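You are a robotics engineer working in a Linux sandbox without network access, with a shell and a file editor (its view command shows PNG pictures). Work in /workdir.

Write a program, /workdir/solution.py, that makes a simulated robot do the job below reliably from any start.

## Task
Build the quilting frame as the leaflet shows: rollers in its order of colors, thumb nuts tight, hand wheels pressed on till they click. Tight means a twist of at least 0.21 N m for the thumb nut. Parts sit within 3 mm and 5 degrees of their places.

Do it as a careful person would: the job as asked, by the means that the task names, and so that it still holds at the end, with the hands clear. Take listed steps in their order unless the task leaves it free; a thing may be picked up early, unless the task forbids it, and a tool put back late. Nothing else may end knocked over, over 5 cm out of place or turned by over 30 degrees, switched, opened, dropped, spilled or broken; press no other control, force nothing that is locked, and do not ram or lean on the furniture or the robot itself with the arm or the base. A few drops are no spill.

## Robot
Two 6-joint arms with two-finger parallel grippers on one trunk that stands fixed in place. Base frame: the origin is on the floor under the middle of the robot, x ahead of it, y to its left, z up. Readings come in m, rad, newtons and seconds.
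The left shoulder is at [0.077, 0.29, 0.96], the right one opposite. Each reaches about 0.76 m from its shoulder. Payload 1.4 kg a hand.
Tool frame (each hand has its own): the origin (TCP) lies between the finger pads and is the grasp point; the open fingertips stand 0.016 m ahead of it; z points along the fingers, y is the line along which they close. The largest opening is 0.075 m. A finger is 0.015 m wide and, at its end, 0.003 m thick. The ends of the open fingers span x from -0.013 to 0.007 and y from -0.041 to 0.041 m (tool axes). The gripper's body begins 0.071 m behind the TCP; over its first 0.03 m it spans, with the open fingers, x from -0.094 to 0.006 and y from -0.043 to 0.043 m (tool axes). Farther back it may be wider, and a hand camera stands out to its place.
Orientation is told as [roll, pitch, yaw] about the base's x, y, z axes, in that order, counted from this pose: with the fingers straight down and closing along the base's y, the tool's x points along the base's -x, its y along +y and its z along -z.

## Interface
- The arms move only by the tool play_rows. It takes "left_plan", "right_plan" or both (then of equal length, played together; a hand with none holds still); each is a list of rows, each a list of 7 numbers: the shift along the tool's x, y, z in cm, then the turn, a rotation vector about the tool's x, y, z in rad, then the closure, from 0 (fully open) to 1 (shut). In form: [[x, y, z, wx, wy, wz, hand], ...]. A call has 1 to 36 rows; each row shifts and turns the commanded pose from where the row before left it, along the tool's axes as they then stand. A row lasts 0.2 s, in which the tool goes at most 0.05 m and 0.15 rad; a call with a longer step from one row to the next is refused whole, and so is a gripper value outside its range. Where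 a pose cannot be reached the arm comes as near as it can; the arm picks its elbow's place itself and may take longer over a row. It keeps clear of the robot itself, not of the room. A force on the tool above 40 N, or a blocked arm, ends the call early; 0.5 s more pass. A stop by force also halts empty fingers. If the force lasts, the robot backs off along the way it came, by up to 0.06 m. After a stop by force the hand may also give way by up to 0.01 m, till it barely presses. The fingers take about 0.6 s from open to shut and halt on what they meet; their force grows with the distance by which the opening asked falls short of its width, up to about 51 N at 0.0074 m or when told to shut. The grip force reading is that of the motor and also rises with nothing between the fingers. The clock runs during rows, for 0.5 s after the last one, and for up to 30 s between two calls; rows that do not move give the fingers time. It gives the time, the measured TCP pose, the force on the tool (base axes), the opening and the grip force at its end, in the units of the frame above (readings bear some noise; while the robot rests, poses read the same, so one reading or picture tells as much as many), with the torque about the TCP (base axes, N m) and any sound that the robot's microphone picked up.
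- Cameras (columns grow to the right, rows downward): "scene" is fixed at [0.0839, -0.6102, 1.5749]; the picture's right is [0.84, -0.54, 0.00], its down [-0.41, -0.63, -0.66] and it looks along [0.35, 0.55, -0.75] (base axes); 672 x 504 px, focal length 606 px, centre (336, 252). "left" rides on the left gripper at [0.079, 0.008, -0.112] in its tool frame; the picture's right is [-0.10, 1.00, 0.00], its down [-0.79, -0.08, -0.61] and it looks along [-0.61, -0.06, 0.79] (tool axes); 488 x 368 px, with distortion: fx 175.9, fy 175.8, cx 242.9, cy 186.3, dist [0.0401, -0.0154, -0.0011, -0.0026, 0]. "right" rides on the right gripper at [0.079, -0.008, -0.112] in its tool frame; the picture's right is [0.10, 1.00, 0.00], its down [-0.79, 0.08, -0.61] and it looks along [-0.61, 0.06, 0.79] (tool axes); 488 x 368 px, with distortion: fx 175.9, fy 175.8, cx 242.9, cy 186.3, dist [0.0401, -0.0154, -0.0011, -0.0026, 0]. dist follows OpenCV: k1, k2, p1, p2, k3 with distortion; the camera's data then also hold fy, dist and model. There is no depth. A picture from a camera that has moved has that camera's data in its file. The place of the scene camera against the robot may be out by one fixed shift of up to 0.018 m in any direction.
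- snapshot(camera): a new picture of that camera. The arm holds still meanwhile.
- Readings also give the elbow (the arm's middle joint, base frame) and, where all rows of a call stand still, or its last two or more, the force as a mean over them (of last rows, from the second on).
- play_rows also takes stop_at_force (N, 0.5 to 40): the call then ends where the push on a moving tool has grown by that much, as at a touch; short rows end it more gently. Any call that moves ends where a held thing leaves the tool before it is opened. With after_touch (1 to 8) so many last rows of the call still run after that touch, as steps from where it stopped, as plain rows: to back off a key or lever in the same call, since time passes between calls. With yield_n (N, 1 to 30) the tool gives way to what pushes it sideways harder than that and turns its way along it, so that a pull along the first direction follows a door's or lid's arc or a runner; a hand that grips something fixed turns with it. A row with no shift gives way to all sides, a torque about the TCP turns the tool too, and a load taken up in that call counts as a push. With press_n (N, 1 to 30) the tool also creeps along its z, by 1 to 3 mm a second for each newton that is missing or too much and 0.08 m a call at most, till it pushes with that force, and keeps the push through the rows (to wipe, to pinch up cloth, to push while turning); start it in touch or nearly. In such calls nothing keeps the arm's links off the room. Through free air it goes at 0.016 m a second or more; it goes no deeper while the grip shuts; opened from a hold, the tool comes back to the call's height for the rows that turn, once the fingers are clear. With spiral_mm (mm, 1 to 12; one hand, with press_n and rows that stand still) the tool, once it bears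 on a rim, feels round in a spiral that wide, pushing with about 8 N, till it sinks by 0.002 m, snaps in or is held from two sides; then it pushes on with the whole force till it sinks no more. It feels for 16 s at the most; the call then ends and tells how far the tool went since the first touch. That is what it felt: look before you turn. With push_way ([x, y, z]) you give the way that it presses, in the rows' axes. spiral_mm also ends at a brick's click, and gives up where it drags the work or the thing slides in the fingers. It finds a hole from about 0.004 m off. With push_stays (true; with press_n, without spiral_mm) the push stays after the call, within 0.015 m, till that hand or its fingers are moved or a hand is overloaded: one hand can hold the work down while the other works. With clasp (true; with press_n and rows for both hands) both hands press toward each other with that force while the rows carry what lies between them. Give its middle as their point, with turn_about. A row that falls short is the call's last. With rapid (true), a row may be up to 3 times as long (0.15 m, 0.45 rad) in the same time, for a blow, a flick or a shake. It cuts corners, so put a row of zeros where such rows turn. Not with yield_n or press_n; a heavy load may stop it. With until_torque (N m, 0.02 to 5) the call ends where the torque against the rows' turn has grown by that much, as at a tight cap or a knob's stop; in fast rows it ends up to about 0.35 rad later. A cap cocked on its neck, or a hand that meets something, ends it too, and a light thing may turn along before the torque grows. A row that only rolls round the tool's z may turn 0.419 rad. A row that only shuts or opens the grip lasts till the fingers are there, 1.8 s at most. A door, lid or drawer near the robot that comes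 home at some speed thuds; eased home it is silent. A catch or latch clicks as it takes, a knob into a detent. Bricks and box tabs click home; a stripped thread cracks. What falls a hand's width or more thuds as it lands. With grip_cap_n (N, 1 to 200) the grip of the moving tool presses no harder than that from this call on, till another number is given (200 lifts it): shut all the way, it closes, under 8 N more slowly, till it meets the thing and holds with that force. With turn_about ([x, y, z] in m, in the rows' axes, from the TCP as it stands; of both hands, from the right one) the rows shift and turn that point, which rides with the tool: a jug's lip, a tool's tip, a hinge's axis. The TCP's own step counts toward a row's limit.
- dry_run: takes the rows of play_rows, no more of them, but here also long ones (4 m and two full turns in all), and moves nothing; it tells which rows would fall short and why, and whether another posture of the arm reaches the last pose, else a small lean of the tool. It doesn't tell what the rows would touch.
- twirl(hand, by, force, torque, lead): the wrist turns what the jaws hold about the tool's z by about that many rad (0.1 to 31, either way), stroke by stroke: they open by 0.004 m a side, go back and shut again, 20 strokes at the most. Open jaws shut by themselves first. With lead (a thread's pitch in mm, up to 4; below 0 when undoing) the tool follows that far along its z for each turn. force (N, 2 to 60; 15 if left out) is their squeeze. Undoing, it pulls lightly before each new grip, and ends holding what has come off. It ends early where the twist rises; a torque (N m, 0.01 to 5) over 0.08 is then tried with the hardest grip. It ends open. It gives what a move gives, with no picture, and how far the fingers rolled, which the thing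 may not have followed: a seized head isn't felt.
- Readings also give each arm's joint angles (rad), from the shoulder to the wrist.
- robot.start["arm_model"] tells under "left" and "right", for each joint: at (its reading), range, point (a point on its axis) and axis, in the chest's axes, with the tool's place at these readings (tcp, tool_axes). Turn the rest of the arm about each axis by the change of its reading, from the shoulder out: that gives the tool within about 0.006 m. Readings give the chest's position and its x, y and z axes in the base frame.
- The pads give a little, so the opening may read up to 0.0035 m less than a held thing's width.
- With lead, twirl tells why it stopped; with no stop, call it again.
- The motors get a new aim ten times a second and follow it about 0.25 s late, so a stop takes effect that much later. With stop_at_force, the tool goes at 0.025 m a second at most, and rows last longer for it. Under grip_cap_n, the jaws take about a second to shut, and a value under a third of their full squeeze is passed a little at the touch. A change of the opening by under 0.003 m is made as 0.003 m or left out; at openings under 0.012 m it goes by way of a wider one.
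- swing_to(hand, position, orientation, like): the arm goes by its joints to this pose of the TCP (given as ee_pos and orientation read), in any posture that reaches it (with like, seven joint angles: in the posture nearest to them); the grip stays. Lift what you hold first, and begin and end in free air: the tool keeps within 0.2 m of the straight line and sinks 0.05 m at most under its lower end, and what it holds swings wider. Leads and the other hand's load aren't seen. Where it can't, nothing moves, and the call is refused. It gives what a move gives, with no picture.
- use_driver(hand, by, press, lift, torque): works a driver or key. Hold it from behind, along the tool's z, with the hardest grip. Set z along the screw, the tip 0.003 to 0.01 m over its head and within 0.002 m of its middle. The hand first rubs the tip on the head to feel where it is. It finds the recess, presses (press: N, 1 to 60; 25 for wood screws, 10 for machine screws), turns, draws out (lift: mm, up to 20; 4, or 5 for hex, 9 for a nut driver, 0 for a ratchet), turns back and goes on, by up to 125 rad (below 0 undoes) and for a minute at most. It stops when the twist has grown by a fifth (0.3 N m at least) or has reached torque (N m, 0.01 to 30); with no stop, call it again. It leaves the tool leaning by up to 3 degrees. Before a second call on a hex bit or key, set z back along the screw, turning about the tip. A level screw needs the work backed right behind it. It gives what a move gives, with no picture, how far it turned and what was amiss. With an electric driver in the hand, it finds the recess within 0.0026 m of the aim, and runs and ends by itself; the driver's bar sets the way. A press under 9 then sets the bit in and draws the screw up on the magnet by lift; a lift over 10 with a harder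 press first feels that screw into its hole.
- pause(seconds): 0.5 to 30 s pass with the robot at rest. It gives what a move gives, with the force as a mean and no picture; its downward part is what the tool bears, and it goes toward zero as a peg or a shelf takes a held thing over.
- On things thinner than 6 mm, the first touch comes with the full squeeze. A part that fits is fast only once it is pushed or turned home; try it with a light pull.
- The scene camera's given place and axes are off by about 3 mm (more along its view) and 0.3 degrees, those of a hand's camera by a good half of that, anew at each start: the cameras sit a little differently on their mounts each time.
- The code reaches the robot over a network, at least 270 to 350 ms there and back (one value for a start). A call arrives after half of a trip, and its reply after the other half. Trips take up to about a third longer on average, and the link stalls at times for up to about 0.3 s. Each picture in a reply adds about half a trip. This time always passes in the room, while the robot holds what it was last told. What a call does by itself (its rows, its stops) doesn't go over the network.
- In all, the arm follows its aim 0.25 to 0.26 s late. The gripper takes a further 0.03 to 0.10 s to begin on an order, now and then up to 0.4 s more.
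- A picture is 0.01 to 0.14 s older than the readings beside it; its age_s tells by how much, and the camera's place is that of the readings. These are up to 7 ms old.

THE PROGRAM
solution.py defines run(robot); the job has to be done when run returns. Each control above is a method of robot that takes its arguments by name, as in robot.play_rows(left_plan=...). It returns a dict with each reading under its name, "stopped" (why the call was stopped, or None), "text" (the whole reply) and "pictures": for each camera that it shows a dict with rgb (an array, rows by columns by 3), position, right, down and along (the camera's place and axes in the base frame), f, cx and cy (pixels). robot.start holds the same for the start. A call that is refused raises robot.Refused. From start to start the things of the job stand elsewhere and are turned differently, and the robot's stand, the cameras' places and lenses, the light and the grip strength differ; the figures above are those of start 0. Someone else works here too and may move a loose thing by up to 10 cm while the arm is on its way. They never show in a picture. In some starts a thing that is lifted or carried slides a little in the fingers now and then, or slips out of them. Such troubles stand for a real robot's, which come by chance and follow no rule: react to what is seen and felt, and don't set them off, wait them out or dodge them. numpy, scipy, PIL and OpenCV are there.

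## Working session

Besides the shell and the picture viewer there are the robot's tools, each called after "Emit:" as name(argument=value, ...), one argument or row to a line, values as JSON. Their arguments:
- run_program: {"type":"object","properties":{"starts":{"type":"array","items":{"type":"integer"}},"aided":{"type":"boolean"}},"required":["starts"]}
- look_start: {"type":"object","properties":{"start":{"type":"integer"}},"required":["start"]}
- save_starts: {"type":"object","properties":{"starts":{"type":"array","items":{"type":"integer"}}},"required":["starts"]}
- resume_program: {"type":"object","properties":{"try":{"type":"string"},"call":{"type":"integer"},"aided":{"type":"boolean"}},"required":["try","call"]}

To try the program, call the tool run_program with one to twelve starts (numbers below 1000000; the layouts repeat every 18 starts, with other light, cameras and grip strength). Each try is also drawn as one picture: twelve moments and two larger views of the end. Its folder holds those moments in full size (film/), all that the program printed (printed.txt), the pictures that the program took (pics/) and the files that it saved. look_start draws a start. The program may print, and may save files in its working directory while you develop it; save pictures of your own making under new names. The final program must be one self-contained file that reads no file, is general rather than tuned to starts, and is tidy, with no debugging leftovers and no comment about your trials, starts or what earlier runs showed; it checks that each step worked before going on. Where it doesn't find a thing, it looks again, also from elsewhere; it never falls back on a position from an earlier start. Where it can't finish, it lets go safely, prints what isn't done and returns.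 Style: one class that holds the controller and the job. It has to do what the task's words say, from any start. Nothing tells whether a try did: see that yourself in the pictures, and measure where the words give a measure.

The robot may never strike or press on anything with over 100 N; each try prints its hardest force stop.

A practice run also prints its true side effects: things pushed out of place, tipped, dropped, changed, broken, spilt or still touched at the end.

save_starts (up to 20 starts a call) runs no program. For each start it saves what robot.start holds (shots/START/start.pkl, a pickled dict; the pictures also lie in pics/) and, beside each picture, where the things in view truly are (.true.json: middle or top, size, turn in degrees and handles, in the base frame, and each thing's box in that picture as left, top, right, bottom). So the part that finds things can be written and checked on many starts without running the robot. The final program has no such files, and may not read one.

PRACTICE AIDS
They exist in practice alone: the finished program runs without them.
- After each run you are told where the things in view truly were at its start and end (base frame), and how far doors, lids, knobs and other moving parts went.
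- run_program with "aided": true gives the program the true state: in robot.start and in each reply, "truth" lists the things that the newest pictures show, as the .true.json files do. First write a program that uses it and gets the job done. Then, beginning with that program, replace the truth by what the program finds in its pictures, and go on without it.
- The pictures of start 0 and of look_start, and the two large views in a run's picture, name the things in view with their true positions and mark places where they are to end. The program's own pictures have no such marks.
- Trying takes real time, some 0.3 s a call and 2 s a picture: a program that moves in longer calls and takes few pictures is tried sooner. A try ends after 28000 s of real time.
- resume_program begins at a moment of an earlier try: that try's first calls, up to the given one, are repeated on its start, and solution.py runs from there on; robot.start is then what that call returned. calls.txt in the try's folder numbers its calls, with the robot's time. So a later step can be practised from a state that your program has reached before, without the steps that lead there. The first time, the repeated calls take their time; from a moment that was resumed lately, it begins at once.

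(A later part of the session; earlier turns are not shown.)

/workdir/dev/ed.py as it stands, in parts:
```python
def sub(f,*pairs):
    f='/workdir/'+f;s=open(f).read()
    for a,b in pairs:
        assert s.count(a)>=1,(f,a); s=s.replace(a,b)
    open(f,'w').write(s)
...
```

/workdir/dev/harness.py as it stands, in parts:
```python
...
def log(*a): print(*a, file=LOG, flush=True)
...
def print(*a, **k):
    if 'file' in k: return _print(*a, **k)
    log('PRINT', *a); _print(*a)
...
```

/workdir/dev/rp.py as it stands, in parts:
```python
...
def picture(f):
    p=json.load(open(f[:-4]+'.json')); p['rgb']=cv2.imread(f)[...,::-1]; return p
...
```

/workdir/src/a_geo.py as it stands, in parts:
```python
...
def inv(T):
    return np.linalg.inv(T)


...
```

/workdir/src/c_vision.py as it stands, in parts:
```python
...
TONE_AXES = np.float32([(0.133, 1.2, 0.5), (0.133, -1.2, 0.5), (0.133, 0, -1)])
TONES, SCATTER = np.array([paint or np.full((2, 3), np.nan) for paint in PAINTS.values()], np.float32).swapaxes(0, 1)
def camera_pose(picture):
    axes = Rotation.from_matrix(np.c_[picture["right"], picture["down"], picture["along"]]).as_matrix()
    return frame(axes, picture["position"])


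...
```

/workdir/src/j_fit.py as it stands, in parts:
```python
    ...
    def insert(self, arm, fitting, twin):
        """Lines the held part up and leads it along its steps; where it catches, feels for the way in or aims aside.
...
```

View /workdir/v/a.png

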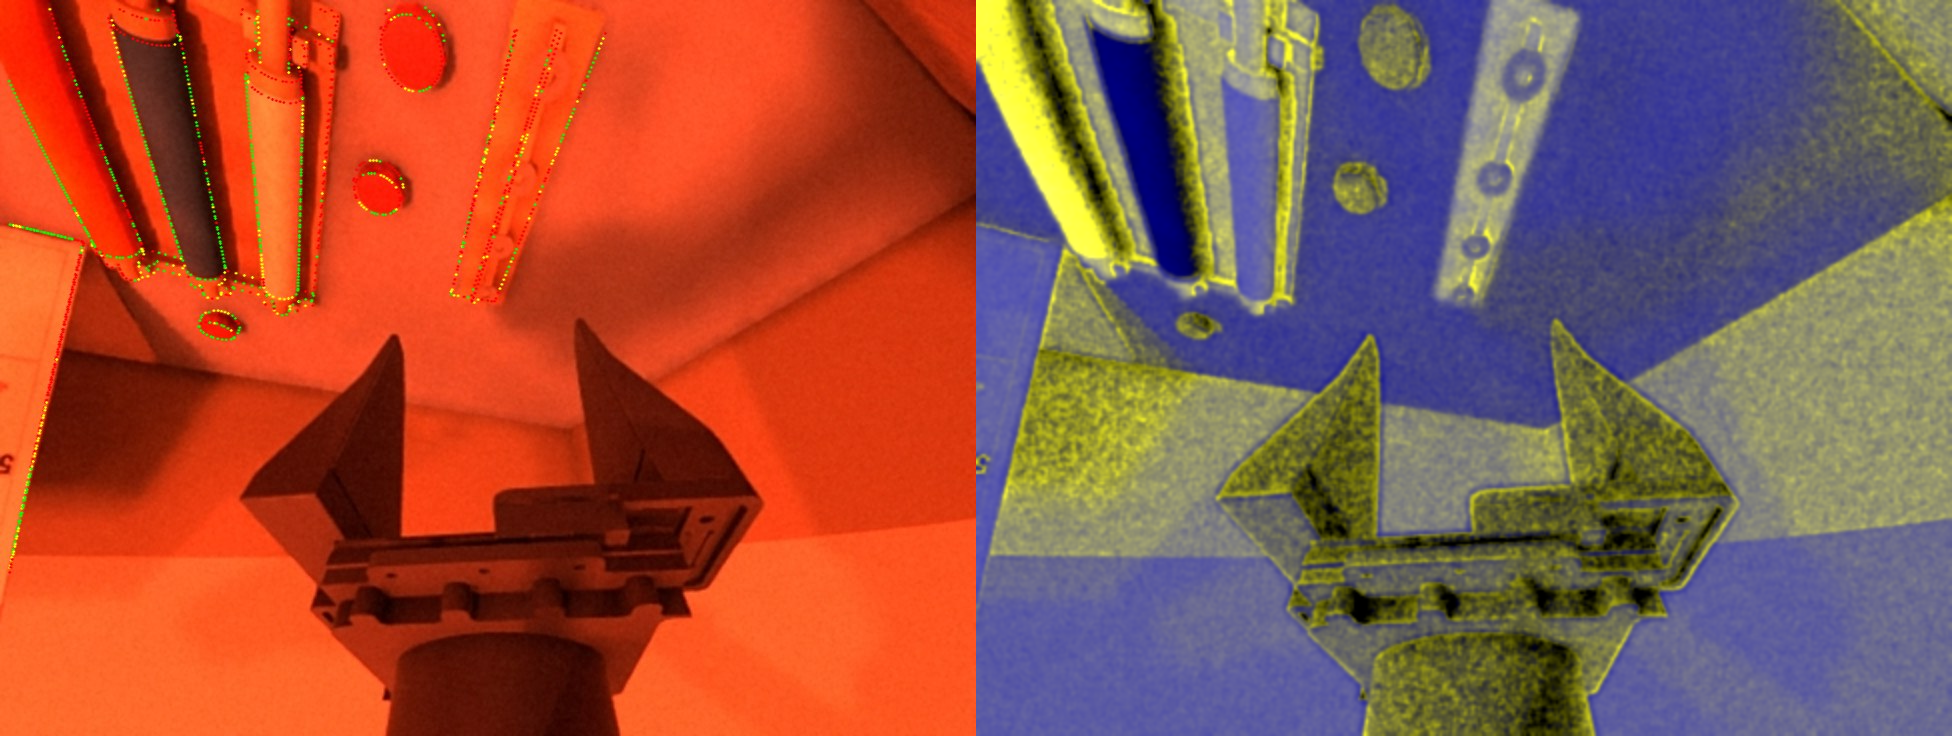

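```bash
cd /workdir && wc -l src/*.py && cat src/c_vision.py && cat dev/final.sh
```

```text
   149 src/a_geo.py
   176 src/b_shapes.py
   241 src/c_vision.py
   206 src/d_reach.py
   240 src/e_belief.py
   211 src/f_motion.py
   185 src/g_finding.py
   306 src/h_handling.py
   183 src/i_job.py
   485 src/j_fit.py
     4 src/z_run.py
  2386 total
# ---------------------------------------------------------------- pictures

# A tone is a log brightness and two log color ratios; differences of tones do not depend on exposure or cast.
TONE_AXES = np.float32([(0.133, 1.2, 0.5), (0.133, -1.2, 0.5), (0.133, 0, -1)])
TONES, SCATTER = np.array([paint or np.full((2, 3), np.nan) for paint in PAINTS.values()], np.float32).swapaxes(0, 1)


def camera_pose(picture):
    axes = Rotation.from_matrix(np.c_[picture["right"], picture["down"], picture["along"]]).as_matrix()
    return frame(axes, picture["position"])


def usual_color(picture):
    return np.median(picture["rgb"], (0, 1)).astype(np.float32)


def make_view(picture, usual):
    """A picture in tones against its camera's usual color; a channel that the camera overloads is replaced by another."""
    rgb, overloaded = np.asarray(picture["rgb"], np.float32), usual > 200
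    axes = np.eye(3, dtype=np.float32)[:, np.where(overloaded, np.argmax(usual * ~overloaded), range(3))] @ TONE_AXES
    tone = np.log((cv2.GaussianBlur(rgb, (0, 0), 0.7) + 6) / (usual + 6)) @ axes
    return Bag(T=camera_pose(picture), rgb=rgb, tone=tone, paints=TONES @ np.linalg.inv(TONE_AXES) @ axes,
               focal=np.array([picture["f"], picture.get("fy", picture["f"])]), size=np.array(rgb.shape[1::-1]),
               middle=np.array([picture["cx"], picture["cy"]]) - 0.5, dist=picture.get("dist", np.zeros(5)))


def distort(view, m):
    x, y = m[..., 0], m[..., 1]
    k1, k2, p1, p2, k3 = view.dist
    r = x * x + y * y
    gain = 1 + r * (k1 + r * (k2 + r * k3))
    return np.stack([x * gain + 2 * p1 * x * y + p2 * (r + 2 * x * x),
                     y * gain + 2 * p2 * x * y + p1 * (r + 2 * y * y)], -1)


def project(view, P):
    """The pixels of points; far outside the picture for points that the lens does not take in."""
    Q = apply(inv(view.T), P)
    m = Q[..., :2] / np.maximum(Q[..., 2:], 1e-6)
    outside = norm(m)[..., None] > 1.85
    return np.where(outside, -1e3, distort(view, np.where(outside, 0, m)) * view.focal + view.middle)


def rays(view, pixels):
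    seen = (pixels - view.middle) / view.focal
    m = seen
    for _ in range(4):
        m = m + seen - distort(view, m)
    return unit(np.concatenate([m, np.ones_like(m[..., :1])], -1)) @ view.T[:3, :3].T


def in_picture(view, pixels, border=4):
    return np.all((pixels > border) & (pixels < view.size - 1 - border), -1)


def cast(eye, ways, bodies):
    """For each ray the depth, body, paint and normal of the first solid it meets; bodies are (pose, solids)."""
    depth, normal = np.full(len(ways), 9.0), np.zeros((len(ways), 3))
    body, paint = np.full(len(ways), -1), np.full(len(ways), PAINT["unknown"])
    for i, (T, solids) in enumerate(bodies):
        origin, local = (eye - T[:3, 3]) @ T[:3, :3], ways @ T[:3, :3]
        for solid in solids:
            centre = solid.centre - origin
            along = local @ centre
            near = np.flatnonzero((centre @ centre - along ** 2 < solid.radius ** 2) & (along - solid.radius < depth))
            if not len(near):
                continue
            slope = local[near] @ solid.planes[:, :3].T + 1e-12
            cross = -(solid.planes[:, :3] @ origin + solid.planes[:, 3]) / slope
            entries = np.where(slope < 0, cross, -9)
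            face, entry = entries.argmax(1), entries.max(1)
            hit = (entry < np.where(slope > 0, cross, 9).min(1)) & (entry > 0) & (entry < depth[near])
            near = near[hit]
            depth[near], body[near], paint[near] = entry[hit], i, solid.paint
            normal[near] = solid.planes[face[hit], :3] @ T[:3, :3].T
    return depth, body, paint, normal


def outline(solid, eye):
    """Samples of a solid's edges and of its silhouette as seen from the eye."""
    if solid.lathe is None:
        return solid.lines
    T, profile = solid.lathe
    z, r, _, dz, dr, _, length = np.tile(profile, (2, 1)).T
    e = apply(inv(T), eye)
    cosine = (r - dr / dz * (z - e[2])) / max(np.hypot(e[0], e[1]), 1e-9)
    a = np.arctan2(e[1], e[0]) + np.repeat([1, -1], len(profile)) * np.arccos(np.clip(cosine, -1, 1))
    place = np.c_[r * np.cos(a), r * np.sin(a), z]
    way = unit(np.cross(np.c_[np.cos(a), np.sin(a), -dr / dz], place - e))
    return np.vstack([solid.lines, np.c_[apply(T, place), way @ T[:3, :3].T, length][np.abs(cosine) < 1]])


def sample_outline(view, T, solids, most):
    """A body's outline, thinned out evenly in the picture: point, normal in the picture and weight."""
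    lines = np.vstack([outline(solid, apply(inv(T), view.T[:3, 3])) for solid in solids])
    P = apply(T, lines[:, :3])
    pixels = project(view, P)
    way = (project(view, P + 1e-4 * lines[:, 3:6] @ T[:3, :3].T) - pixels) / 1e-4
    length = np.minimum(norm(way) * lines[:, 6], 6) * in_picture(view, pixels)
    pitch = max(2, length.sum() / most)
    keep = np.diff(np.floor(np.r_[0, length.cumsum()] / pitch)) > 0
    return np.c_[lines[:, :3], P, unit(way)[:, ::-1] * (1, -1), np.full(len(P), min(pitch / 3, 1.5))][keep]


def visible_edges(view, bodies, count, most=500):
    """The edge samples that the picture should show of the first bodies, with the change of tone across each."""
    samples = [sample_outline(view, T, solids, most) for T, solids in bodies[:count]]
    owner = np.repeat(np.arange(count), [len(rows) for rows in samples])
    local, P, across, weight = np.split(np.vstack(samples), [3, 6, 8], axis=1)
    probes = project(view, P) + np.array([-2.2, -0.5, 0.5, 2.2])[:, None, None] * across
    depth, body, paint, normal = (a.reshape(4, len(P), *a.shape[1:])
                                  for a in cast(view.T[:3, 3], rays(view, probes).reshape(-1, 3), bodies))

    def alike(a, b):
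        smooth = (np.sum(normal[a] * normal[b], 1) > 0.5) | np.isin(paint[a], (PAINT["steel"], PAINT["unknown"]))
        return (paint[a] == paint[b]) & smooth

    far = norm(P - view.T[:3, 3])
    play = MM + 3 * far / view.focal[0]
    own = ((body[1:3] == owner) & (np.abs(depth[1:3] - far) < play)).any(0) & (depth[1:3].min(0) > far - play)
    change = view.paints[paint[2]] - view.paints[paint[1]]
    change[:, 0] += 0.22 * (normal[2, :, 2].clip(0) - normal[1, :, 2].clip(0))
    weight = weight[:, 0] * np.where(alike(0, 1) & alike(2, 3), 1, 0.3) * np.where(paint[1] == paint[2], 0.4, 1)
    edges = Bag(owner=owner, local=local, across=across, change=np.nan_to_num(change), weight=weight)
    return subset(edges, own & ~alike(1, 2) & ~(paint == PAINT["robot"]).any(0))


def subset(edges, keep):
    return Bag(**{key: value[keep] for key, value in vars(edges).items()})


def profiles(image, edges, offsets):
    """The picture along each edge's normal."""
    grid = (edges.pixels[:, None] + offsets[:, None] * edges.across[:, None]).astype(np.float32)
    side = (edges.across[:, None, ::-1] * (0.7, -0.7)).astype(np.float32)
    return sum(cv2.remap(image, grid + k * side, None, cv2.INTER_CUBIC, borderMode=cv2.BORDER_REPLICATE)
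               for k in (-1, 1)) / 2


def likeness(view, edges, offsets):
    """From 0 to 1: how well the picture shows each edge's change of tone at these evenly spaced offsets."""
    n = int(round(1 / (offsets[1] - offsets[0])))
    wide = profiles(view.tone, edges, offsets[0] - 1 + np.arange(len(offsets) + 2 * n) / n)
    step = wide[:, 2 * n:] - wide[:, :-2 * n]
    size, expected = norm(step), norm(edges.change)[:, None]
    along = np.einsum("ijk,ik->ij", step, unit(edges.change)).clip(0)
    strength = np.where(expected > 0.08, along ** 3 / (size ** 2 + 1e-9), 0.7 * size)
    return strength ** 2 / (strength ** 2 + (0.3 * expected).clip(0.07, 0.25) ** 2)


def locate(view, edges, reach):
    """The offset in pixels of the nearest fitting edge from each sample, and how much to trust it."""
    offsets = np.arange(-reach - 0.5, reach + 0.51, 0.25)
    wide = profiles(view.rgb, edges, offsets[0] - 0.75 + np.arange(len(offsets) + 6) / 4)
    slope, like = norm(wide[:, 6:] - wide[:, :-6]), likeness(view, edges, offsets)
    peak = (slope[:, 1:-1] >= slope[:, :-2]) & (slope[:, 1:-1] > slope[:, 2:])
    merit = peak * (like * np.sqrt(slope) * np.exp(-(offsets / reach) ** 2))[:, 1:-1]
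    i, j = np.arange(len(slope)), merit.argmax(1) + 1
    a, b, c = slope[i, j - 1], slope[i, j], slope[i, j + 1]
    offset = offsets[j] + 0.25 * np.clip(0.5 * (a - c) / np.minimum(a - 2 * b + c, -1e-6), -1, 1)
    return offset, (merit.max(1) > 0) * like[i, j] * b * b / (b * b + 100)


def place_edges(view, edges, poses):
    """Sets the samples' pixels for these poses of their bodies, and how a twist of its body moves each."""
    P = apply(poses[edges.owner], edges.local[:, None])[:, 0]
    edges.pixels = project(view, P)
    moved = project(view, P + 1e-5 * np.eye(3)[:, None]) - edges.pixels
    push = np.sum(moved * edges.across, -1).T.clip(-0.2, 0.2) / 1e-5
    edges.lever = np.c_[push, np.cross(P, push)]


def search(view, edges, effect, rng, rounds=7, count=500):
    """The mix of modes, in standard deviations, that best lays the edges on the picture (cross-entropy search)."""
    reach = min(60, np.ceil(3 * np.sqrt(np.mean(np.sum(effect ** 2, 1))) + 2))
    offsets = np.arange(-reach, reach + 0.1, 0.5)
    like = likeness(view, edges, offsets).astype(np.float32)
    like[:, [0, -1]] = 0
    modes = effect.shape[1]
    mean, best, width = np.zeros(modes), np.zeros(modes), np.eye(modes)
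    starts = np.arange(len(effect)) * len(offsets)
    for _ in range(rounds):
        blur = max(0.6, 0.6 * np.sqrt(np.average(np.sum((effect @ width) ** 2, 1), weights=edges.weight)))
        soft = cv2.GaussianBlur(like, (2 * int(3 * blur) + 1, 1), blur).ravel()
        tries = np.vstack([best, mean + rng.standard_normal((count, modes)) @ width.T])
        cells = (2 * (tries @ effect.T + reach) + 0.5).clip(0, len(offsets) - 1).astype(int)
        merit = soft[starts + cells] @ edges.weight
        top = tries[np.argsort(0.003 * merit.max() * np.sum(tries ** 2, 1) - merit)[:count // 14]]
        best, mean = top[0], top.mean(0)
        width = np.linalg.cholesky(1.2 * np.atleast_2d(np.cov(top.T)) + 0.03 * width @ width.T)
    return mean


def plane_pixels(view, T, xs, ys):
    """The pixels of a grid in the xy plane of T."""
    grid = np.stack([*np.meshgrid(xs, ys, indexing="ij"), np.zeros((len(xs), len(ys)))], -1)
    return project(view, apply(T, grid)).astype(np.float32)


def paint_shares(view):
    """For each paint, how much each pixel looks like it; the bluest wide patch before the robot is the table."""
    pixels = plane_pixels(view, shift(0, 0, TABLE), np.arange(0.1, 0.9, 0.008), np.arange(-0.8, 0.8, 0.008))
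    columns, rows = pixels[in_picture(view, pixels)].astype(int).T
    tones = view.tone[rows, columns][view.cover[rows, columns] <= TABLE + MM]
    warmth, levels = tones[:, 1] + tones[:, 2], np.arange(-1, 0.05, 0.01)
    counts = (np.abs(warmth - levels[:, None]) < 0.03).sum(1)
    if counts.max() < 20:
        return np.zeros((len(PAINTS),) + view.cover.shape, np.uint8)
    level = levels[np.argmax(counts > 0.3 * counts.max())] + 0.03
    relative = view.tone - np.median(tones[np.abs(warmth - level) < 0.06], 0)
    fits = np.nan_to_num([(1 + np.sum(((relative - mean) / sigma) ** 2, -1) / 6) ** -4
                          for mean, sigma in zip(view.paints, SCATTER)])
    fits[[PAINT["zinc"], PAINT["white"]]] = fits[PAINT["zinc"]] + fits[PAINT["white"]]
    return np.uint8(255 * fits / (fits.sum(0) - fits[PAINT["zinc"]] + 0.02))


def plan_view(views, paint, planes, xs, ys):
    """A map of how much the paint shows in all of the planes at once, and how well each cell is seen."""
    total, weights = np.zeros((2, len(xs), len(ys)), np.float32)
    for view in views:
        x, y, z = apply(inv(planes[0]), view.T[:3, 3])
        share, weight = 1, view.focal[0] ** 2 * z / ((xs[:, None] - x) ** 2 + (ys - y) ** 2 + z ** 2) ** 1.5
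        for T in planes:
            pixels = plane_pixels(view, T, xs, ys)
            cover = cv2.remap(view.cover, pixels, None, cv2.INTER_NEAREST, borderValue=9)
            weight = weight * (cover <= T[2, 3] + MM / 4 + T[2, 0] * xs[:, None] + T[2, 1] * ys)
            share = np.minimum(share, cv2.remap(view.shares[paint], pixels, None, cv2.INTER_LINEAR) / np.float32(255))
        total, weights = total + weight * np.sqrt(share), weights + weight
    return np.float32(total / (weights + 1e-6)) ** 2, weights


def stencil(corners, cell):
    """A kernel that gives the mean inside the corners' outline less the mean of a band around it."""
    half = int(np.abs(corners[:, :2]).max() / cell) + 6
    inside = np.zeros((2 * half + 1,) * 2, np.uint8)
    polygon = cv2.convexHull(np.rint((corners[:, 1::-1] / cell + half) * 16).astype(np.int32))
    cv2.fillConvexPoly(inside, polygon, 1, shift=4)
    band = cv2.dilate(inside, cv2.getStructuringElement(cv2.MORPH_ELLIPSE, (9, 9))) - inside
    return (inside / inside.sum() - 0.7 * band / band.sum()).astype(np.float32)


#!/bin/bash
# final.sh [out] -> the tidy program
cd /workdir; out=${1:-solution.py}
cat src/[a-z]_*.py | grep -v '# DEV$' > $out
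python3 -m py_compile $out && python3 dev/unused.py $out
```

```bash
cd /workdir && cat dev/q66.py && python3 - <<'E'
import pickle,glob,numpy as np
from PIL import Image
for r in ['035_start132','035_start131','035_start133']:
    for c in ['scene','left','right']:
        f=sorted(glob.glob(f'runs/{r}/pics/*_{c}.png'))[:1]
        if f: print(r,c,np.median(np.asarray(Image.open(f[0]).convert('RGB')),(0,1)))
E
grep -n "\.rgb" src/*.py
```

```text
__name__ = 'x'; exec(open('/workdir/dev/q59.py').read())
ROUNDS = 1
run, kind = sys.argv[1:3]
b, views = resurvey(run)
for v in views: b.prepare(v)
t = b.all_of(kind)[0]
for m, T in b.propose(kind, RESTS[kind][0], views, 3, None):
    tr = b.try_place(t, T, views); _print('%.2f' % m, T[:3, 3], '%.0f' % (heading(T) / DEG), 'match %.2f shown %.0f' % (tr.match, tr.shown), tr.T[:3, 3], '%.0f' % (heading(tr.T) / DEG))
T = shift(0.526, 0.424, .74); b.attach(t, None, ROUGH[kind] * RESTING, T); t.lost = False
b.save_views = True; os.chdir('v')
for v in b.richest(views, [t])[:4]: b.study(v); _print(v.n, v.arm and v.arm.name, [(x.kind, round(x.match, 2), round(x.shown)) for x in b.things if not x.lost and x.shown > 10], t.T[:3, 3])
v = b.richest(views, [t])[0]
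cv2.imwrite('a.png', np.hstack([cv2.imread('o%04d.jpg' % v.n)[::-1, ::-1], cv2.resize(np.clip(128 + 200 * v.tone[..., [0, 2, 2]], 0, 255).astype(np.uint8), None, fx=2, fy=2)]))
035_start132 scene [97. 86. 67.]
035_start132 left [252.  70.  22.]
035_start132 right [85. 73. 51.]
035_start131 scene [97. 86. 64.]
035_start131 left [94. 79. 57.]
035_start131 right [108.  96.  70.]
035_start133 scene [115. 100.  76.]
035_start133 left [111.  94.  71.]
035_start133 right [119. 102.  74.]
src/c_vision.py:154:    wide = profiles(view.rgb, edges, offsets[0] - 0.75 + np.arange(len(offsets) + 6) / 4)
```

```bash
cd /workdir && cat src/e_belief.py src/g_finding.py
```

```text
# ---------------------------------------------------------------- the builder

SLACK = spread(0.7, 0.15)
WOBBLE = np.array([0.06, 0.12, 0.06, 0.06, 0.06, 0.06]) * DEG
RESTING = np.array([1, 1, 0.02, 0.02, 0.02, 1])


class Trouble(Exception):
    """A step did not work out."""


class NoWay(Trouble):
    """There is no free path to a pose."""


class Builder:
    def __init__(self, robot):
        self.robot = robot
        self.reply = robot.start
        self.rng = np.random.default_rng(0)
        self.cov = np.zeros((0, 0))
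        self.nodes, self.things = [], []
        self.table = self.base = self.home = None
        self.stages, self.heard, self.halt = [], "", ""
        picture = robot.start["pictures"]["scene"]
        self.scene = self.add_node(camera_pose(picture), None, spread(11, 0.3), usual=usual_color(picture))
        self.arms = {name: self.add_arm(name) for name in ARMS}
        self.untaught = self.remember()

    # ------------------------------------------------------------ what is believed to be where

    def add_node(self, T, parent, sigma, **more):
        """A pose that the filter estimates, given in the frame of its parent."""
        n = len(self.cov)
        self.cov = np.pad(self.cov, (0, 6))
        self.cov[n:, n:] = np.diag(sigma ** 2)
        self.nodes.append(Bag(T=T, parent=parent, at=slice(n, n + 6), arm=None))
        vars(self.nodes[-1]).update(more)
        return self.nodes[-1]

    def add_arm(self, name):
        """The chain from an arm's foot to its camera; the joints' node holds their offsets in place of a pose."""
        arm = Bag(name=name, foot=shift(*self.reply["chest position"]) @ SHOULDER[name], play=np.zeros(6), held=None)
        reading, picture = self.reading(arm), self.reply["pictures"][name]
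        arm.angles = arm.seen_at = posture(arm.foot, reading)
        arm.command, arm.bias, arm.trips, arm.opening, arm.closure = reading, np.zeros(6), 0, STROKE, 0.0
        arm.way_out, arm.grasp, arm.flops = None, None, []
        arm.mount = inv(reading) @ camera_pose(picture)
        arm.root = self.add_node(arm.foot, None, spread((9, 5, 5), 0.8))
        arm.joints = self.add_node(np.zeros(6), arm.root, np.array([0.7, 1, 0.7, 2.6, 1.5, 1.2]) * DEG, arm=arm)
        arm.tool = self.add_node(np.eye(4), arm.joints, SLACK)
        arm.lens = self.add_node(arm.mount, arm.tool, spread((1.6, 1.3, 2), 0.2), usual=usual_color(picture))
        return arm

    def add_thing(self, kind, T, sigma):
        self.things.append(self.add_node(T, None, sigma, kind=kind, lost=True, seat=None, hunch=None, haunts=[], sought=False))
        return self.things[-1]

    def all_of(self, *kinds):
        return [thing for thing in self.things if thing.kind in kinds]

    def present(self):
        """The things whose places are known."""
        return [thing for thing in self.things if not (thing.lost or thing.parent is self.base and self.base.lost)]

    def reading(self, arm):
        R = Rotation.from_euler("xyz", self.reply[arm.name + "_orientation"]).as_matrix()
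        return frame(R, self.reply[arm.name + "_ee_pos"]) @ DOWN

    def bend(self, arm, angles):
        """What the joints truly stand at, less what they read."""
        return arm.joints.T + arm.play + droop(arm.foot, angles)

    def chain(self, node):
        """A node's pose in the world, and the twist that each entry of the filter's state gives it."""
        if node is None:
            return np.eye(4), np.zeros((6, len(self.cov)))
        above, effect = self.chain(node.parent)
        if node.arm:
            *joints, T = links(above, node.arm.angles + self.bend(node.arm, node.arm.angles))
            axes = np.array([F[:3, k] for F, k in zip(joints, JOINT_AXES)])
            effect[:, node.at] = np.c_[np.cross([F[:3, 3] for F in joints], axes), axes].T
        else:
            T, R = above @ node.T, above[:3, :3]
            effect[:, node.at] = np.block([[R, np.cross(T[:3, 3], R.T).T], [0 * R, R]])
        return T, effect

    def pose(self, node):
        if node is None:
            return np.eye(4)
        if node.arm:
            return links(self.pose(node.parent), node.arm.angles + self.bend(node.arm, node.arm.angles))[-1]
        return self.pose(node.parent) @ node.T

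    def loosen(self, node, sigma):
        """Adds doubt to a pose, along its parent's axes."""
        self.cov[node.at, node.at] += np.diag(sigma ** 2)

    def attach(self, node, parent, sigma, T=None):
        """Hands a thing to a new parent, where it is or at the world pose T, and forgets how well that was known."""
        node.T = inv(self.pose(parent)) @ (self.pose(node) if T is None else T)
        node.parent = parent
        self.cov[node.at] = self.cov[:, node.at] = 0
        self.loosen(node, sigma)

    def correct(self, before, change):
        for node, T in zip(self.nodes, before):
            node.T = T + change[node.at] if node.arm else nudge(T, change[node.at])

    def remember(self):
        return [node.T for node in self.nodes], self.cov.copy()

    def restore(self, poses, cov):
        self.correct(poses, np.zeros(len(cov)))
        self.cov = cov

    def forget_slack(self, view):
        """An arm's local error fades as it moves away from where the last picture measured it, and its gears shift."""
        arm = view.arm
        if arm is None:
            return
        kept = np.exp(-norm(arm.angles - arm.seen_at) / 0.5)
        arm.tool.T = nudge(np.eye(4), kept * gap(arm.tool.T, np.eye(4)))
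        self.cov[arm.tool.at] *= kept
        self.cov[:, arm.tool.at] *= kept
        self.loosen(arm.tool, SLACK * np.sqrt(1.3 - kept ** 2))
        _, effect = self.chain(arm.tool)
        shifts = np.linalg.solve(effect[:, arm.tool.at], effect[:, arm.joints.at]) * WOBBLE * (kept < 0.999)
        self.cov[arm.tool.at, arm.tool.at] += shifts @ shifts.T
        arm.seen_at = arm.angles

    def screens(self, camera):
        """The shelf and the robot, which only hide things from a camera."""
        bodies = [(self.table.T, self.table.fence[:1])] if self.table else []
        for arm in self.arms.values():
            T = self.pose(arm.tool)
            bodies += [(T, PALM)] + [(T @ shift(0, side * arm.opening / 2, 0), FINGERS[side]) for side in FINGERS]
            if camera is not arm.lens:
                joints = links(arm.root.T, arm.angles + arm.joints.T)
                bodies += [(T, LENS)] + [(joints[i], solids) for i, solids in LIMBS.items()]
        return bodies

    def bodies_in(self, view, things):
        """All that a picture may show, these things first."""
        view.T = self.pose(view.camera)
        others = [thing for thing in self.things if not thing.lost and not any(thing is t for t in things)]
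        bodies = [(self.pose(thing), SHAPES[thing.kind]) for thing in things + others]
        return bodies + self.screens(view.camera) + [(self.table.T, self.table.backdrop)]

    def edges_in(self, view, things):
        return visible_edges(view, self.bodies_in(view, things), len(things))

    def painted(self, view, thing):
        """The share of the pixels where a thing should be that show its paint, not that behind it; a half if few tell."""
        bodies = self.bodies_in(view, [thing])
        corners = project(view, apply(bodies[0][0], SKINS[thing.kind]))
        low, high = np.clip([corners.min(0) - 10, corners.max(0) + 10], 0, view.size - 1).astype(int)
        columns, rows = np.mgrid[low[0]:high[0] + 1, low[1]:high[1] + 1].reshape(2, -1)
        ways, tones = rays(view, np.c_[columns, rows]), view.tone[rows, columns]
        (_, body, paint, _), (_, _, behind, _) = (cast(view.T[:3, 3], ways, bodies[first:]) for first in (0, 1))
        own, other = ((tones - view.paints[paints]) * (0.5, 1, 1) for paints in (paint, behind))
        tint = np.median(np.vstack([other[(body != 0) & np.isfinite(other[:, 0])], np.zeros(3)]), 0)
        telling = (body == 0) & (norm(own - other) > 0.2)
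        return (np.sum(norm(own - tint)[telling] < norm(other - tint)[telling]) + 10) / (telling.sum() + 20)

    def linearize(self, view, things, edges):
        """Places the edges; returns the twist against the camera that the state gives each thing."""
        view.T, moved = self.chain(view.camera)
        poses, effects = zip(*map(self.chain, things))
        place_edges(view, edges, np.array(poses))
        return np.vstack([effect - moved for effect in effects])

    def fit(self, view, things, least):
        """Lays the things' outlines on the picture and, if they match well enough, takes the result in."""
        before, change = [node.T for node in self.nodes], np.zeros(len(self.cov))
        edges = self.edges_in(view, things)
        for thing in things:
            thing.shown = thing.match = thing.ends = 0
        for scale in (1, 0.3, 0, 0, 0):
            if edges.weight.sum() < 4:
                self.correct(before, 0 * change)
                return False
            effect = self.linearize(view, things, edges)
            lever = np.zeros((len(edges.owner), len(things), 6))
            lever[np.arange(len(lever)), edges.owner] = edges.lever
            lever = lever.reshape(len(lever), -1)
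            link = self.cov @ effect.T
            prior = effect @ link
            if scale:
                sizes, modes = np.linalg.eig(prior @ (lever.T * edges.weight) @ lever / edges.weight.sum())
                order = [i for i in np.argsort(-sizes.real)[:7] if sizes[i].real * scale ** 2 > 0.25]
                if not order or sizes[order[0]].real * scale ** 2 < 0.8:
                    continue
                pull = (lever.T * edges.weight) @ lever @ modes[:, order].real
                moves = scale * link @ pull / np.sqrt(np.sum(pull * (prior @ pull), 0))
                change = change + moves @ search(view, edges, lever @ effect @ moves, self.rng)
                self.correct(before, change)
                edges = self.edges_in(view, things)
                continue
            offset, trust = locate(view, edges, 2)
            aim, rest = offset + lever @ effect @ change, offset
            for width in (1, 0.5, 0.4):
                weight = edges.weight * trust / (1 + (rest / width) ** 2) ** 2 / 0.6 ** 2
                info = (lever.T * weight) @ lever
                gain = link @ np.linalg.inv(np.eye(len(info)) + info @ prior)
                change = gain @ (lever.T * weight) @ aim
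                rest = aim - lever @ effect @ change
            self.correct(before, change)
        good = edges.weight * np.minimum(2 * trust, 1) / (1 + (rest / 0.8) ** 4)
        for i, thing in enumerate(things):
            thing.shown = edges.weight[edges.owner == i].sum()
            thing.match = good[edges.owner == i].sum() / max(thing.shown, 1e-9)
            ends = (edges.owner == i) & (np.abs(edges.local[:, 0]) > 0.107)
            thing.ends = np.sum(good[ends] - 0.5 * edges.weight[ends])
        getattr(view, 'edges', []).append((edges, rest))  # DEV
        if good.sum() < least * edges.weight.sum():
            self.correct(before, 0 * change)
            return False
        self.cov = self.cov - gain @ info @ link.T
        self.cov = (self.cov + self.cov.T) / 2
        return True

    def doubt(self, thing):
        """How far off, roughly, the ends of a thing may be against its parent."""
        return np.sqrt(np.diag(self.cov)[thing.at] @ np.repeat([1, SIZES[thing.kind] ** 2], 3))

    def absorb(self, view, least):
        """Fits the well-known things together, which settles the camera, and then each doubtful one."""
        view.edges = []  # DEV
        things = sorted(self.present(), key=lambda thing: -SIZES[thing.kind])
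        sure = [thing for thing in things if self.doubt(thing) < 3 * MM]
        for thing in sure:
            self.loosen(thing, spread(0.06, 0.02) * RESTING)
        doubtful = [thing for thing in things if not any(thing is t for t in sure)]
        if sure:
            self.fit(view, sure, least)
        for thing in doubtful:
            self.fit(view, [thing], 0.45)
        view.T = self.pose(view.camera)


    # ------------------------------------------------------------ finding things

    def prepare(self, view):
        """Notes for each pixel the height of the nearest known body, and which paint it shows."""
        with self.as_in(view):
            view.T = self.pose(view.camera)
            known = [(self.pose(t), SHAPES[t.kind]) for t in self.present()]
            bodies = known + self.screens(view.camera)
        grid = np.stack(np.meshgrid(*(np.arange(1.5, n, 4) for n in view.size)), -1)
        ways = rays(view, grid.reshape(-1, 2))
        depth, body, _, _ = cast(view.T[:3, 3], ways, bodies)
        height = np.where(body >= len(known), 9, np.where(body < 0, 0, view.T[2, 3] + depth * ways[:, 2]))
        height = height.reshape(grid.shape[:2]).astype(np.float32)
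        view.cover = cv2.dilate(cv2.resize(height, view.size.tolist(), interpolation=cv2.INTER_NEAREST), np.ones((3, 3)))
        if view.shares is None:
            view.shares = paint_shares(view)

    def find_table(self, views):
        """The table's frame lies on its top, square to its near and far edges, and over the robot's middle."""
        xs, ys = np.arange(-0.1, 1, 0.004), np.arange(-1, 1, 0.004)
        for view in views:
            self.prepare(view)
        share, seen = plan_view(views, PAINT["table"], [shift(0, 0, TABLE)], xs, ys)
        slope = np.stack(np.gradient(cv2.GaussianBlur(share, (0, 0), 1)), -1)
        rows, columns = np.nonzero(cv2.erode(np.uint8(seen > 0), np.ones((7, 7))) & (norm(slope) > 0.05))
        edges, depths, top = [], np.arange(0.15, 1, 0.002), np.argwhere(share > 0.5)[::4].T
        for angle in np.arange(-75, 75, 0.25) * DEG:
            way = turn(Z, angle)[:2, X]
            rising = np.histogram(way @ (xs[rows], ys[columns]), depths, weights=slope[rows, columns] @ way)[0]
            rising = np.convolve(rising, (1, 2, 3, 3, 3, 2, 1), "same")
            foremost = rising - 0.15 * np.histogram(way @ (xs[top[0]], ys[top[1]]), depths)[0].cumsum()
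            edges.append((foremost.max() - rising.min(), angle, depths[foremost.argmax()] + MM))
        votes, angle, near = max(edges)
        self.say("TABLE", round(votes), angle / DEG, near)  # DEV
        if votes < 30:
            raise Trouble("the table is not in view")
        beyond = box((near + 0.32, 1), (-0.4, 0.3), (0, 0.3), "unknown")
        self.table = Bag(T=turn(Z, angle) @ shift(0, 0, TABLE), near=near,
                         backdrop=[box((near, near + 0.5), both(1), (-0.03, 0), "table")],
                         fence=[box((-0.4, near), (0.44, 1), (-0.5, 0.32), "robot"), beyond])

    def view_of(self, point, yaw=None, distance=0.3):
        """A picture of a place from above, by the free hand that gets there best; without a yaw, from any side."""
        yaw = self.rng.uniform(-1, 1) if yaw is None else yaw
        offers = []
        for arm in self.arms.values():
            swing = np.arctan2(*(point - arm.foot[:3, 3])[1::-1])
            options = list(itertools.product(np.arange(-60, 61, 15) * DEG, np.arange(0, 50, 10) * DEG))
            poses = np.array([pointing(point, swing + a, tilt) @ shift(0.28 * distance - 0.079, 0, 0.112 - 0.96 * distance)
                              for a, tilt in options])
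            angles = posture(arm.root.T, poses)
            free = room(arm.root.T, angles, STROKE, self.obstacles(), self.load(arm), extra=0.02)
            merit = np.minimum(np.minimum(comfort(arm, angles - arm.joints.T), free), 1) - 0.2 * (arm.held is not None)
            offers += [(m - 0.3 * tilt - 0.2 * abs(a - yaw) - 0.3 * norm(point - arm.foot[:3, 3]), arm, T)
                       for m, (a, tilt), T in zip(merit, options, poses) if m > 0.5]
        for _, arm, T in sorted(offers, key=lambda offer: -offer[0])[:12:3]:
            self.park(self.other(arm))
            with suppress(NoWay):
                self.travel(arm, T, None if arm.held else STROKE)
                return self.snap(arm)
        return self.snap()

    def sweep(self, depth, yaws):
        """Close pictures of the places where lost things seemed to show, and then pictures all along the table."""
        views = [self.view_of(thing.hunch, distance=0.22) for thing in self.things if thing.lost and thing.hunch is not None]
        views += [self.view_of(apply(self.table.T, (self.table.near + depth, y, 0)), yaw * DEG)
                  for y, yaw in zip(np.linspace(-0.38, 0.42, len(yaws)), yaws)]
        return views + [self.snap()]

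    def propose(self, kind, rest, views, count, area):
        """The likeliest poses of a thing that rests this way, by where its paints show in the plan view."""
        cell = 0.002 if SIZES[kind] < 0.05 else 0.003
        xs, ys = np.arange(self.table.near - 0.04, self.table.near + 0.5, cell), np.arange(-0.56, 0.66, cell)
        marks = []
        for solid in MARKS[kind]:
            corners = apply(rest, solid.corners)
            low, high = corners[:, 2].min(), corners[:, 2].max()
            planes = [self.table.T @ shift(0, 0, low + part * (high - low)) for part in (0.3, 0.8)]
            share, seen = plan_view(views, solid.paint, planes, xs, ys)
            share = np.where(seen > 0, share, 0.15).astype(np.float32)
            if kind in ROUND:
                share = cv2.morphologyEx(share, cv2.MORPH_TOPHAT, np.ones((25, 25)))
            marks.append((corners, share))
        round_ = SIZES[kind] < 0.05 and abs(rest[2, 2]) > 0.9
        span = (-9, 10) if kind == "leaflet" else (0, 1 if round_ else 360 if len(marks) > 1 or abs(rest[2, 2]) < 0.9 else 180)
        yaws = np.arange(*span, 3 if SIZES[kind] > 0.05 else 20) * DEG
        best, best_yaw = np.full((2, len(xs), len(ys)), -1.0)
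        for yaw in yaws:
            merit = np.mean([cv2.filter2D(share, -1, stencil(apply(turn(Z, yaw), corners), cell))
                             for corners, share in marks], 0)
            best_yaw[merit > best], best = yaw, np.maximum(best, merit)
        grid, poses = np.stack(np.meshgrid(xs, ys, indexing="ij"), -1), []
        if area:
            within = inv(area[0]) @ self.table.T
            best[np.any(np.abs(grid @ within[:2, :2].T + within[:2, 3]) > area[1], -1)] = -1
        while len(poses) < count and best.max() > (0.35 * poses[0][0] if poses else 0.05):
            at = np.unravel_index(best.argmax(), best.shape)
            poses.append((best[at], self.table.T @ shift(*grid[at], 0) @ turn(Z, best_yaw[at]) @ rest))
            along, across = np.moveaxis((grid - grid[at]) @ turn(Z, best_yaw[at])[:2, :2], -1, 0)
            best[(np.abs(along) < 0.012 + 0.7 * SIZES[kind]) & (np.abs(across) < 0.02)] = -1
        return poses

    def richest(self, views, things):
        """The pictures, those first that show most of the things; of the fixed camera's, the best one is enough."""
        def shown(view):
            with self.as_in(view):
                return self.edges_in(view, things).weight.sum()

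        views = sorted(views, key=shown, reverse=True)
        return [view for i, view in enumerate(views) if view.arm or all(earlier.arm for earlier in views[:i])]

    def try_place(self, thing, T, views, free=RESTING):
        """Fits the thing near a pose in the pictures that show it best; gives the match, and changes nothing."""
        before = self.remember()
        self.attach(thing, None, ROUGH[thing.kind] * free, T)
        trial = Bag(good=0, shown=0, ends=0)
        for view in self.richest(views, [thing])[:3]:
            with self.as_in(view):
                self.forget_slack(view)
                self.fit(view, [thing], 0.35)
            trial.good += thing.match * thing.shown
            trial.shown += thing.shown
            trial.ends += thing.ends
        trial.T, trial.match = thing.T, trial.good / (trial.shown + 8)
        self.restore(*before)
        return trial

    def could_rest(self, kind, T, without=()):
        """Whether something bears a thing at this pose, and it sticks in nothing."""
        without = self.frame_parts() if kind == "base" else without
        points, bodies = apply(T, SKINS[kind]), self.obstacles(without)[:-2] + [(self.table.T, self.table.backdrop)]
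        core = 0.6 * points + 0.4 * points.mean(0)
        borne = not self.stages or clearance(points, bodies).min() < 0.0055
        return borne and np.mean(clearance(core, bodies) < -0.0025) < 0.1

    def find(self, things, views, rests, hints=(), free=RESTING, spare=1):
        """Looks for lost things of one kind in the pictures; a roller lies the way round that its ends fit better."""
        kind = things[0].kind
        for view in views:
            self.prepare(view)
        offers, taken = [], [self.pose(thing) for thing in self.all_of(kind) if not thing.lost]
        proposals = [pair for rest, area in rests for pair in self.propose(kind, rest, views, len(things) + spare, area)]
        for merit, T in sorted(proposals, key=lambda pair: -pair[0])[:16] + [(0.2, T) for T in hints]:
            twins = [T, T @ turn(Z, np.pi)] if kind in COLORS else [T]
            trials = sorted((self.try_place(things[0], twin, views, free) for twin in twins), key=lambda trial: -trial.ends)
            match, merit = trials[0].match, trials[0].match + 0.5 * merit
            offers.append(Bag(T=trials[0].T, merit=merit, likely=match > 0.38 and merit > 0.58))
            offers[-1].match = match  # DEV
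        offers.sort(key=lambda offer: (offer.likely, offer.merit), reverse=True)
        self.offers = offers  # DEV
        waiting = list(things)
        for offer in offers:
            apart = all(norm(apply(inv(T), offer.T[:3, 3]) / (SIZES[kind], 0.015, 1)) > 1 for T in taken)
            if waiting and apart and (kind not in PARTS or self.could_rest(kind, offer.T)):
                thing = waiting.pop(0)
                taken.append(offer.T)
                if offer.likely:
                    self.attach(thing, None, 0.4 * ROUGH[kind] * free, offer.T)
                    thing.lost, thing.hunch = False, None
                else:
                    thing.hunch = offer.T[:3, 3]

    def find_cradle(self, cradle, views):
        """The cradle lies under the rollers."""
        rollers = [thing for thing in self.things if thing.kind in COLORS and not thing.lost]
        trials = [self.try_place(cradle, roller.T @ shift(0, y, -CRADLE_AXIS), views)
                  for roller in rollers[:1] for y in SLOTS]
        best = max(trials, key=lambda trial: trial.match, default=None)
        if best and best.match > 0.35:
            self.attach(cradle, None, spread(1.5, 1) * RESTING, best.T)
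            cradle.lost = False

    def calibrate(self, views):
        """Learns the errors of arms and cameras afresh from the things found so far."""
        poses, cov = self.untaught
        self.restore(poses, np.pad(cov, (0, len(self.cov) - len(cov))))
        for k in (X, Y):
            together = [node.at.start + k for node in [self.scene] + [arm.root for arm in self.arms.values()]]
            self.cov[np.ix_(together, together)] += 0.008 ** 2
        found = [thing for thing in self.things if not thing.lost]
        for thing in found:
            self.loosen(thing, spread(1.5, 0.5) * RESTING)
        for view in self.richest(views, found):
            self.study(view, least=0.55)
```

```bash
cd /workdir && cp -r src src_ctx18 && python3 - <<'E'
import sys; sys.path.insert(0,'dev')
from ed import *
sub('src/c_vision.py',('''    rgb, overloaded = np.asarray(picture["rgb"], np.float32), usual > 200
    axes = np.eye(3, dtype=np.float32)[:, np.where(overloaded, np.argmax(usual * ~overloaded), range(3))] @ TONE_AXES
    tone = np.log((cv2.GaussianBlur(rgb, (0, 0), 0.7) + 6) / (usual + 6)) @ axes
    return Bag(T=camera_pose(picture), rgb=rgb, tone=tone, paints=TONES @ np.linalg.inv(TONE_AXES) @ axes,
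''','''    rgb, overloaded = np.asarray(picture["rgb"], np.float32), usual > 200
    mix = np.eye(3, dtype=np.float32)[:, np.where(overloaded, np.argmax(usual * ~overloaded), range(3))]
    tone = np.log((cv2.GaussianBlur(rgb, (0, 0), 0.7) + 6) / (usual + 6)) @ mix @ TONE_AXES
    return Bag(T=camera_pose(picture), rgb=rgb @ mix, tone=tone, paints=TONES @ np.linalg.inv(TONE_AXES) @ mix @ TONE_AXES,
'''))
E
python3 dev/q66.py 035_start132 strip; grep -n "strip" src/*.py
```

```text
   hunches [('strip', array([0.527, 0.422, 0.74 ]))]
035_start132 layout 6 leaflet [686. -76.] 0.4 lost ['strip', 'nut', 'washer', 'washer', 'washer', 'washer'] wrong [] 27s
0.26 [0.527 0.424 0.74 ] 12 match 0.42 shown 284 [0.527 0.422 0.74 ] 13
0.16 [0.44  0.406 0.74 ] 12 match 0.34 shown 211 [0.442 0.404 0.74 ] 12
0.14 [0.527 0.403 0.74 ] 6 match 0.21 shown 288 [0.527 0.403 0.74 ] 6
15 left [('leaflet', 0.56, 137), ('orange', 0.43, 102), ('blue', 0.39, 124), ('cradle', 0.25, 92), ('white', 0.74, 115), ('strip', 0.31, 110), ('wheel', 0.83, 23), ('wheel', 0.56, 27), ('wheel', 0.48, 22)] [0.526 0.424 0.74 ]
1 None [('base', 0.7, 303), ('leaflet', 0.53, 489), ('orange', 0.88, 82), ('blue', 0.9, 80), ('cheek', 0.92, 83), ('cheek', 0.59, 115), ('rail', 0.89, 70), ('rail', 0.89, 58), ('cradle', 0.62, 91), ('white', 0.69, 59), ('strip', 0.59, 87), ('wheel', 0.91, 18), ('wheel', 0.88, 18), ('wheel', 0.62, 19), ('nut', 0.84, 22), ('nut', 0.77, 16), ('nut', 0.85, 20)] [0.527 0.423 0.74 ]
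13 left [('base', 0.68, 269), ('leaflet', 0.3, 220), ('orange', 0.51, 95), ('blue', 0.49, 97), ('cheek', 0.58, 26), ('cheek', 0.7, 30), ('rail', 0.84, 14), ('cradle', 0.25, 158), ('white', 0.83, 103), ('strip', 0.23, 85), ('wheel', 0.62, 15), ('wheel', 0.5, 27)] [0.527 0.422 0.74 ]
11 left [('base', 0.76, 487), ('leaflet', 0.38, 203), ('orange', 0.25, 91), ('blue', 0.38, 112), ('cheek', 0.53, 49), ('cheek', 0.76, 87), ('rail', 0.92, 37), ('cradle', 0.46, 153), ('white', 0.34, 118), ('strip', 0.67, 56), ('wheel', 0.69, 37), ('wheel', 0.72, 16)] [0.527 0.422 0.74 ]
src/b_shapes.py:125:        "strip": [box(both(0.105), both(0.022), (0, PLATE_TOP), "pine"),
src/d_reach.py:156:             {"cradle": 1, "white": 1, "strip": 1, "wheel": 3, "nut": 4, "washer": 4})
src/d_reach.py:159:HOLDERS = {"washer": ("strip", (0.11, 0.008), [shift(x, 0, RIB_TOP) for x in (-0.081, -0.027, 0.027, 0.081)]),
src/h_handling.py:235:        for holder in self.all_of("strip", "cradle"):
src/j_fit.py:347:        """Fits the strip and the cradle afresh, and looks for them if the pictures do not show them near their places."""
src/j_fit.py:348:        for holder in self.all_of("strip", "cradle"):
```

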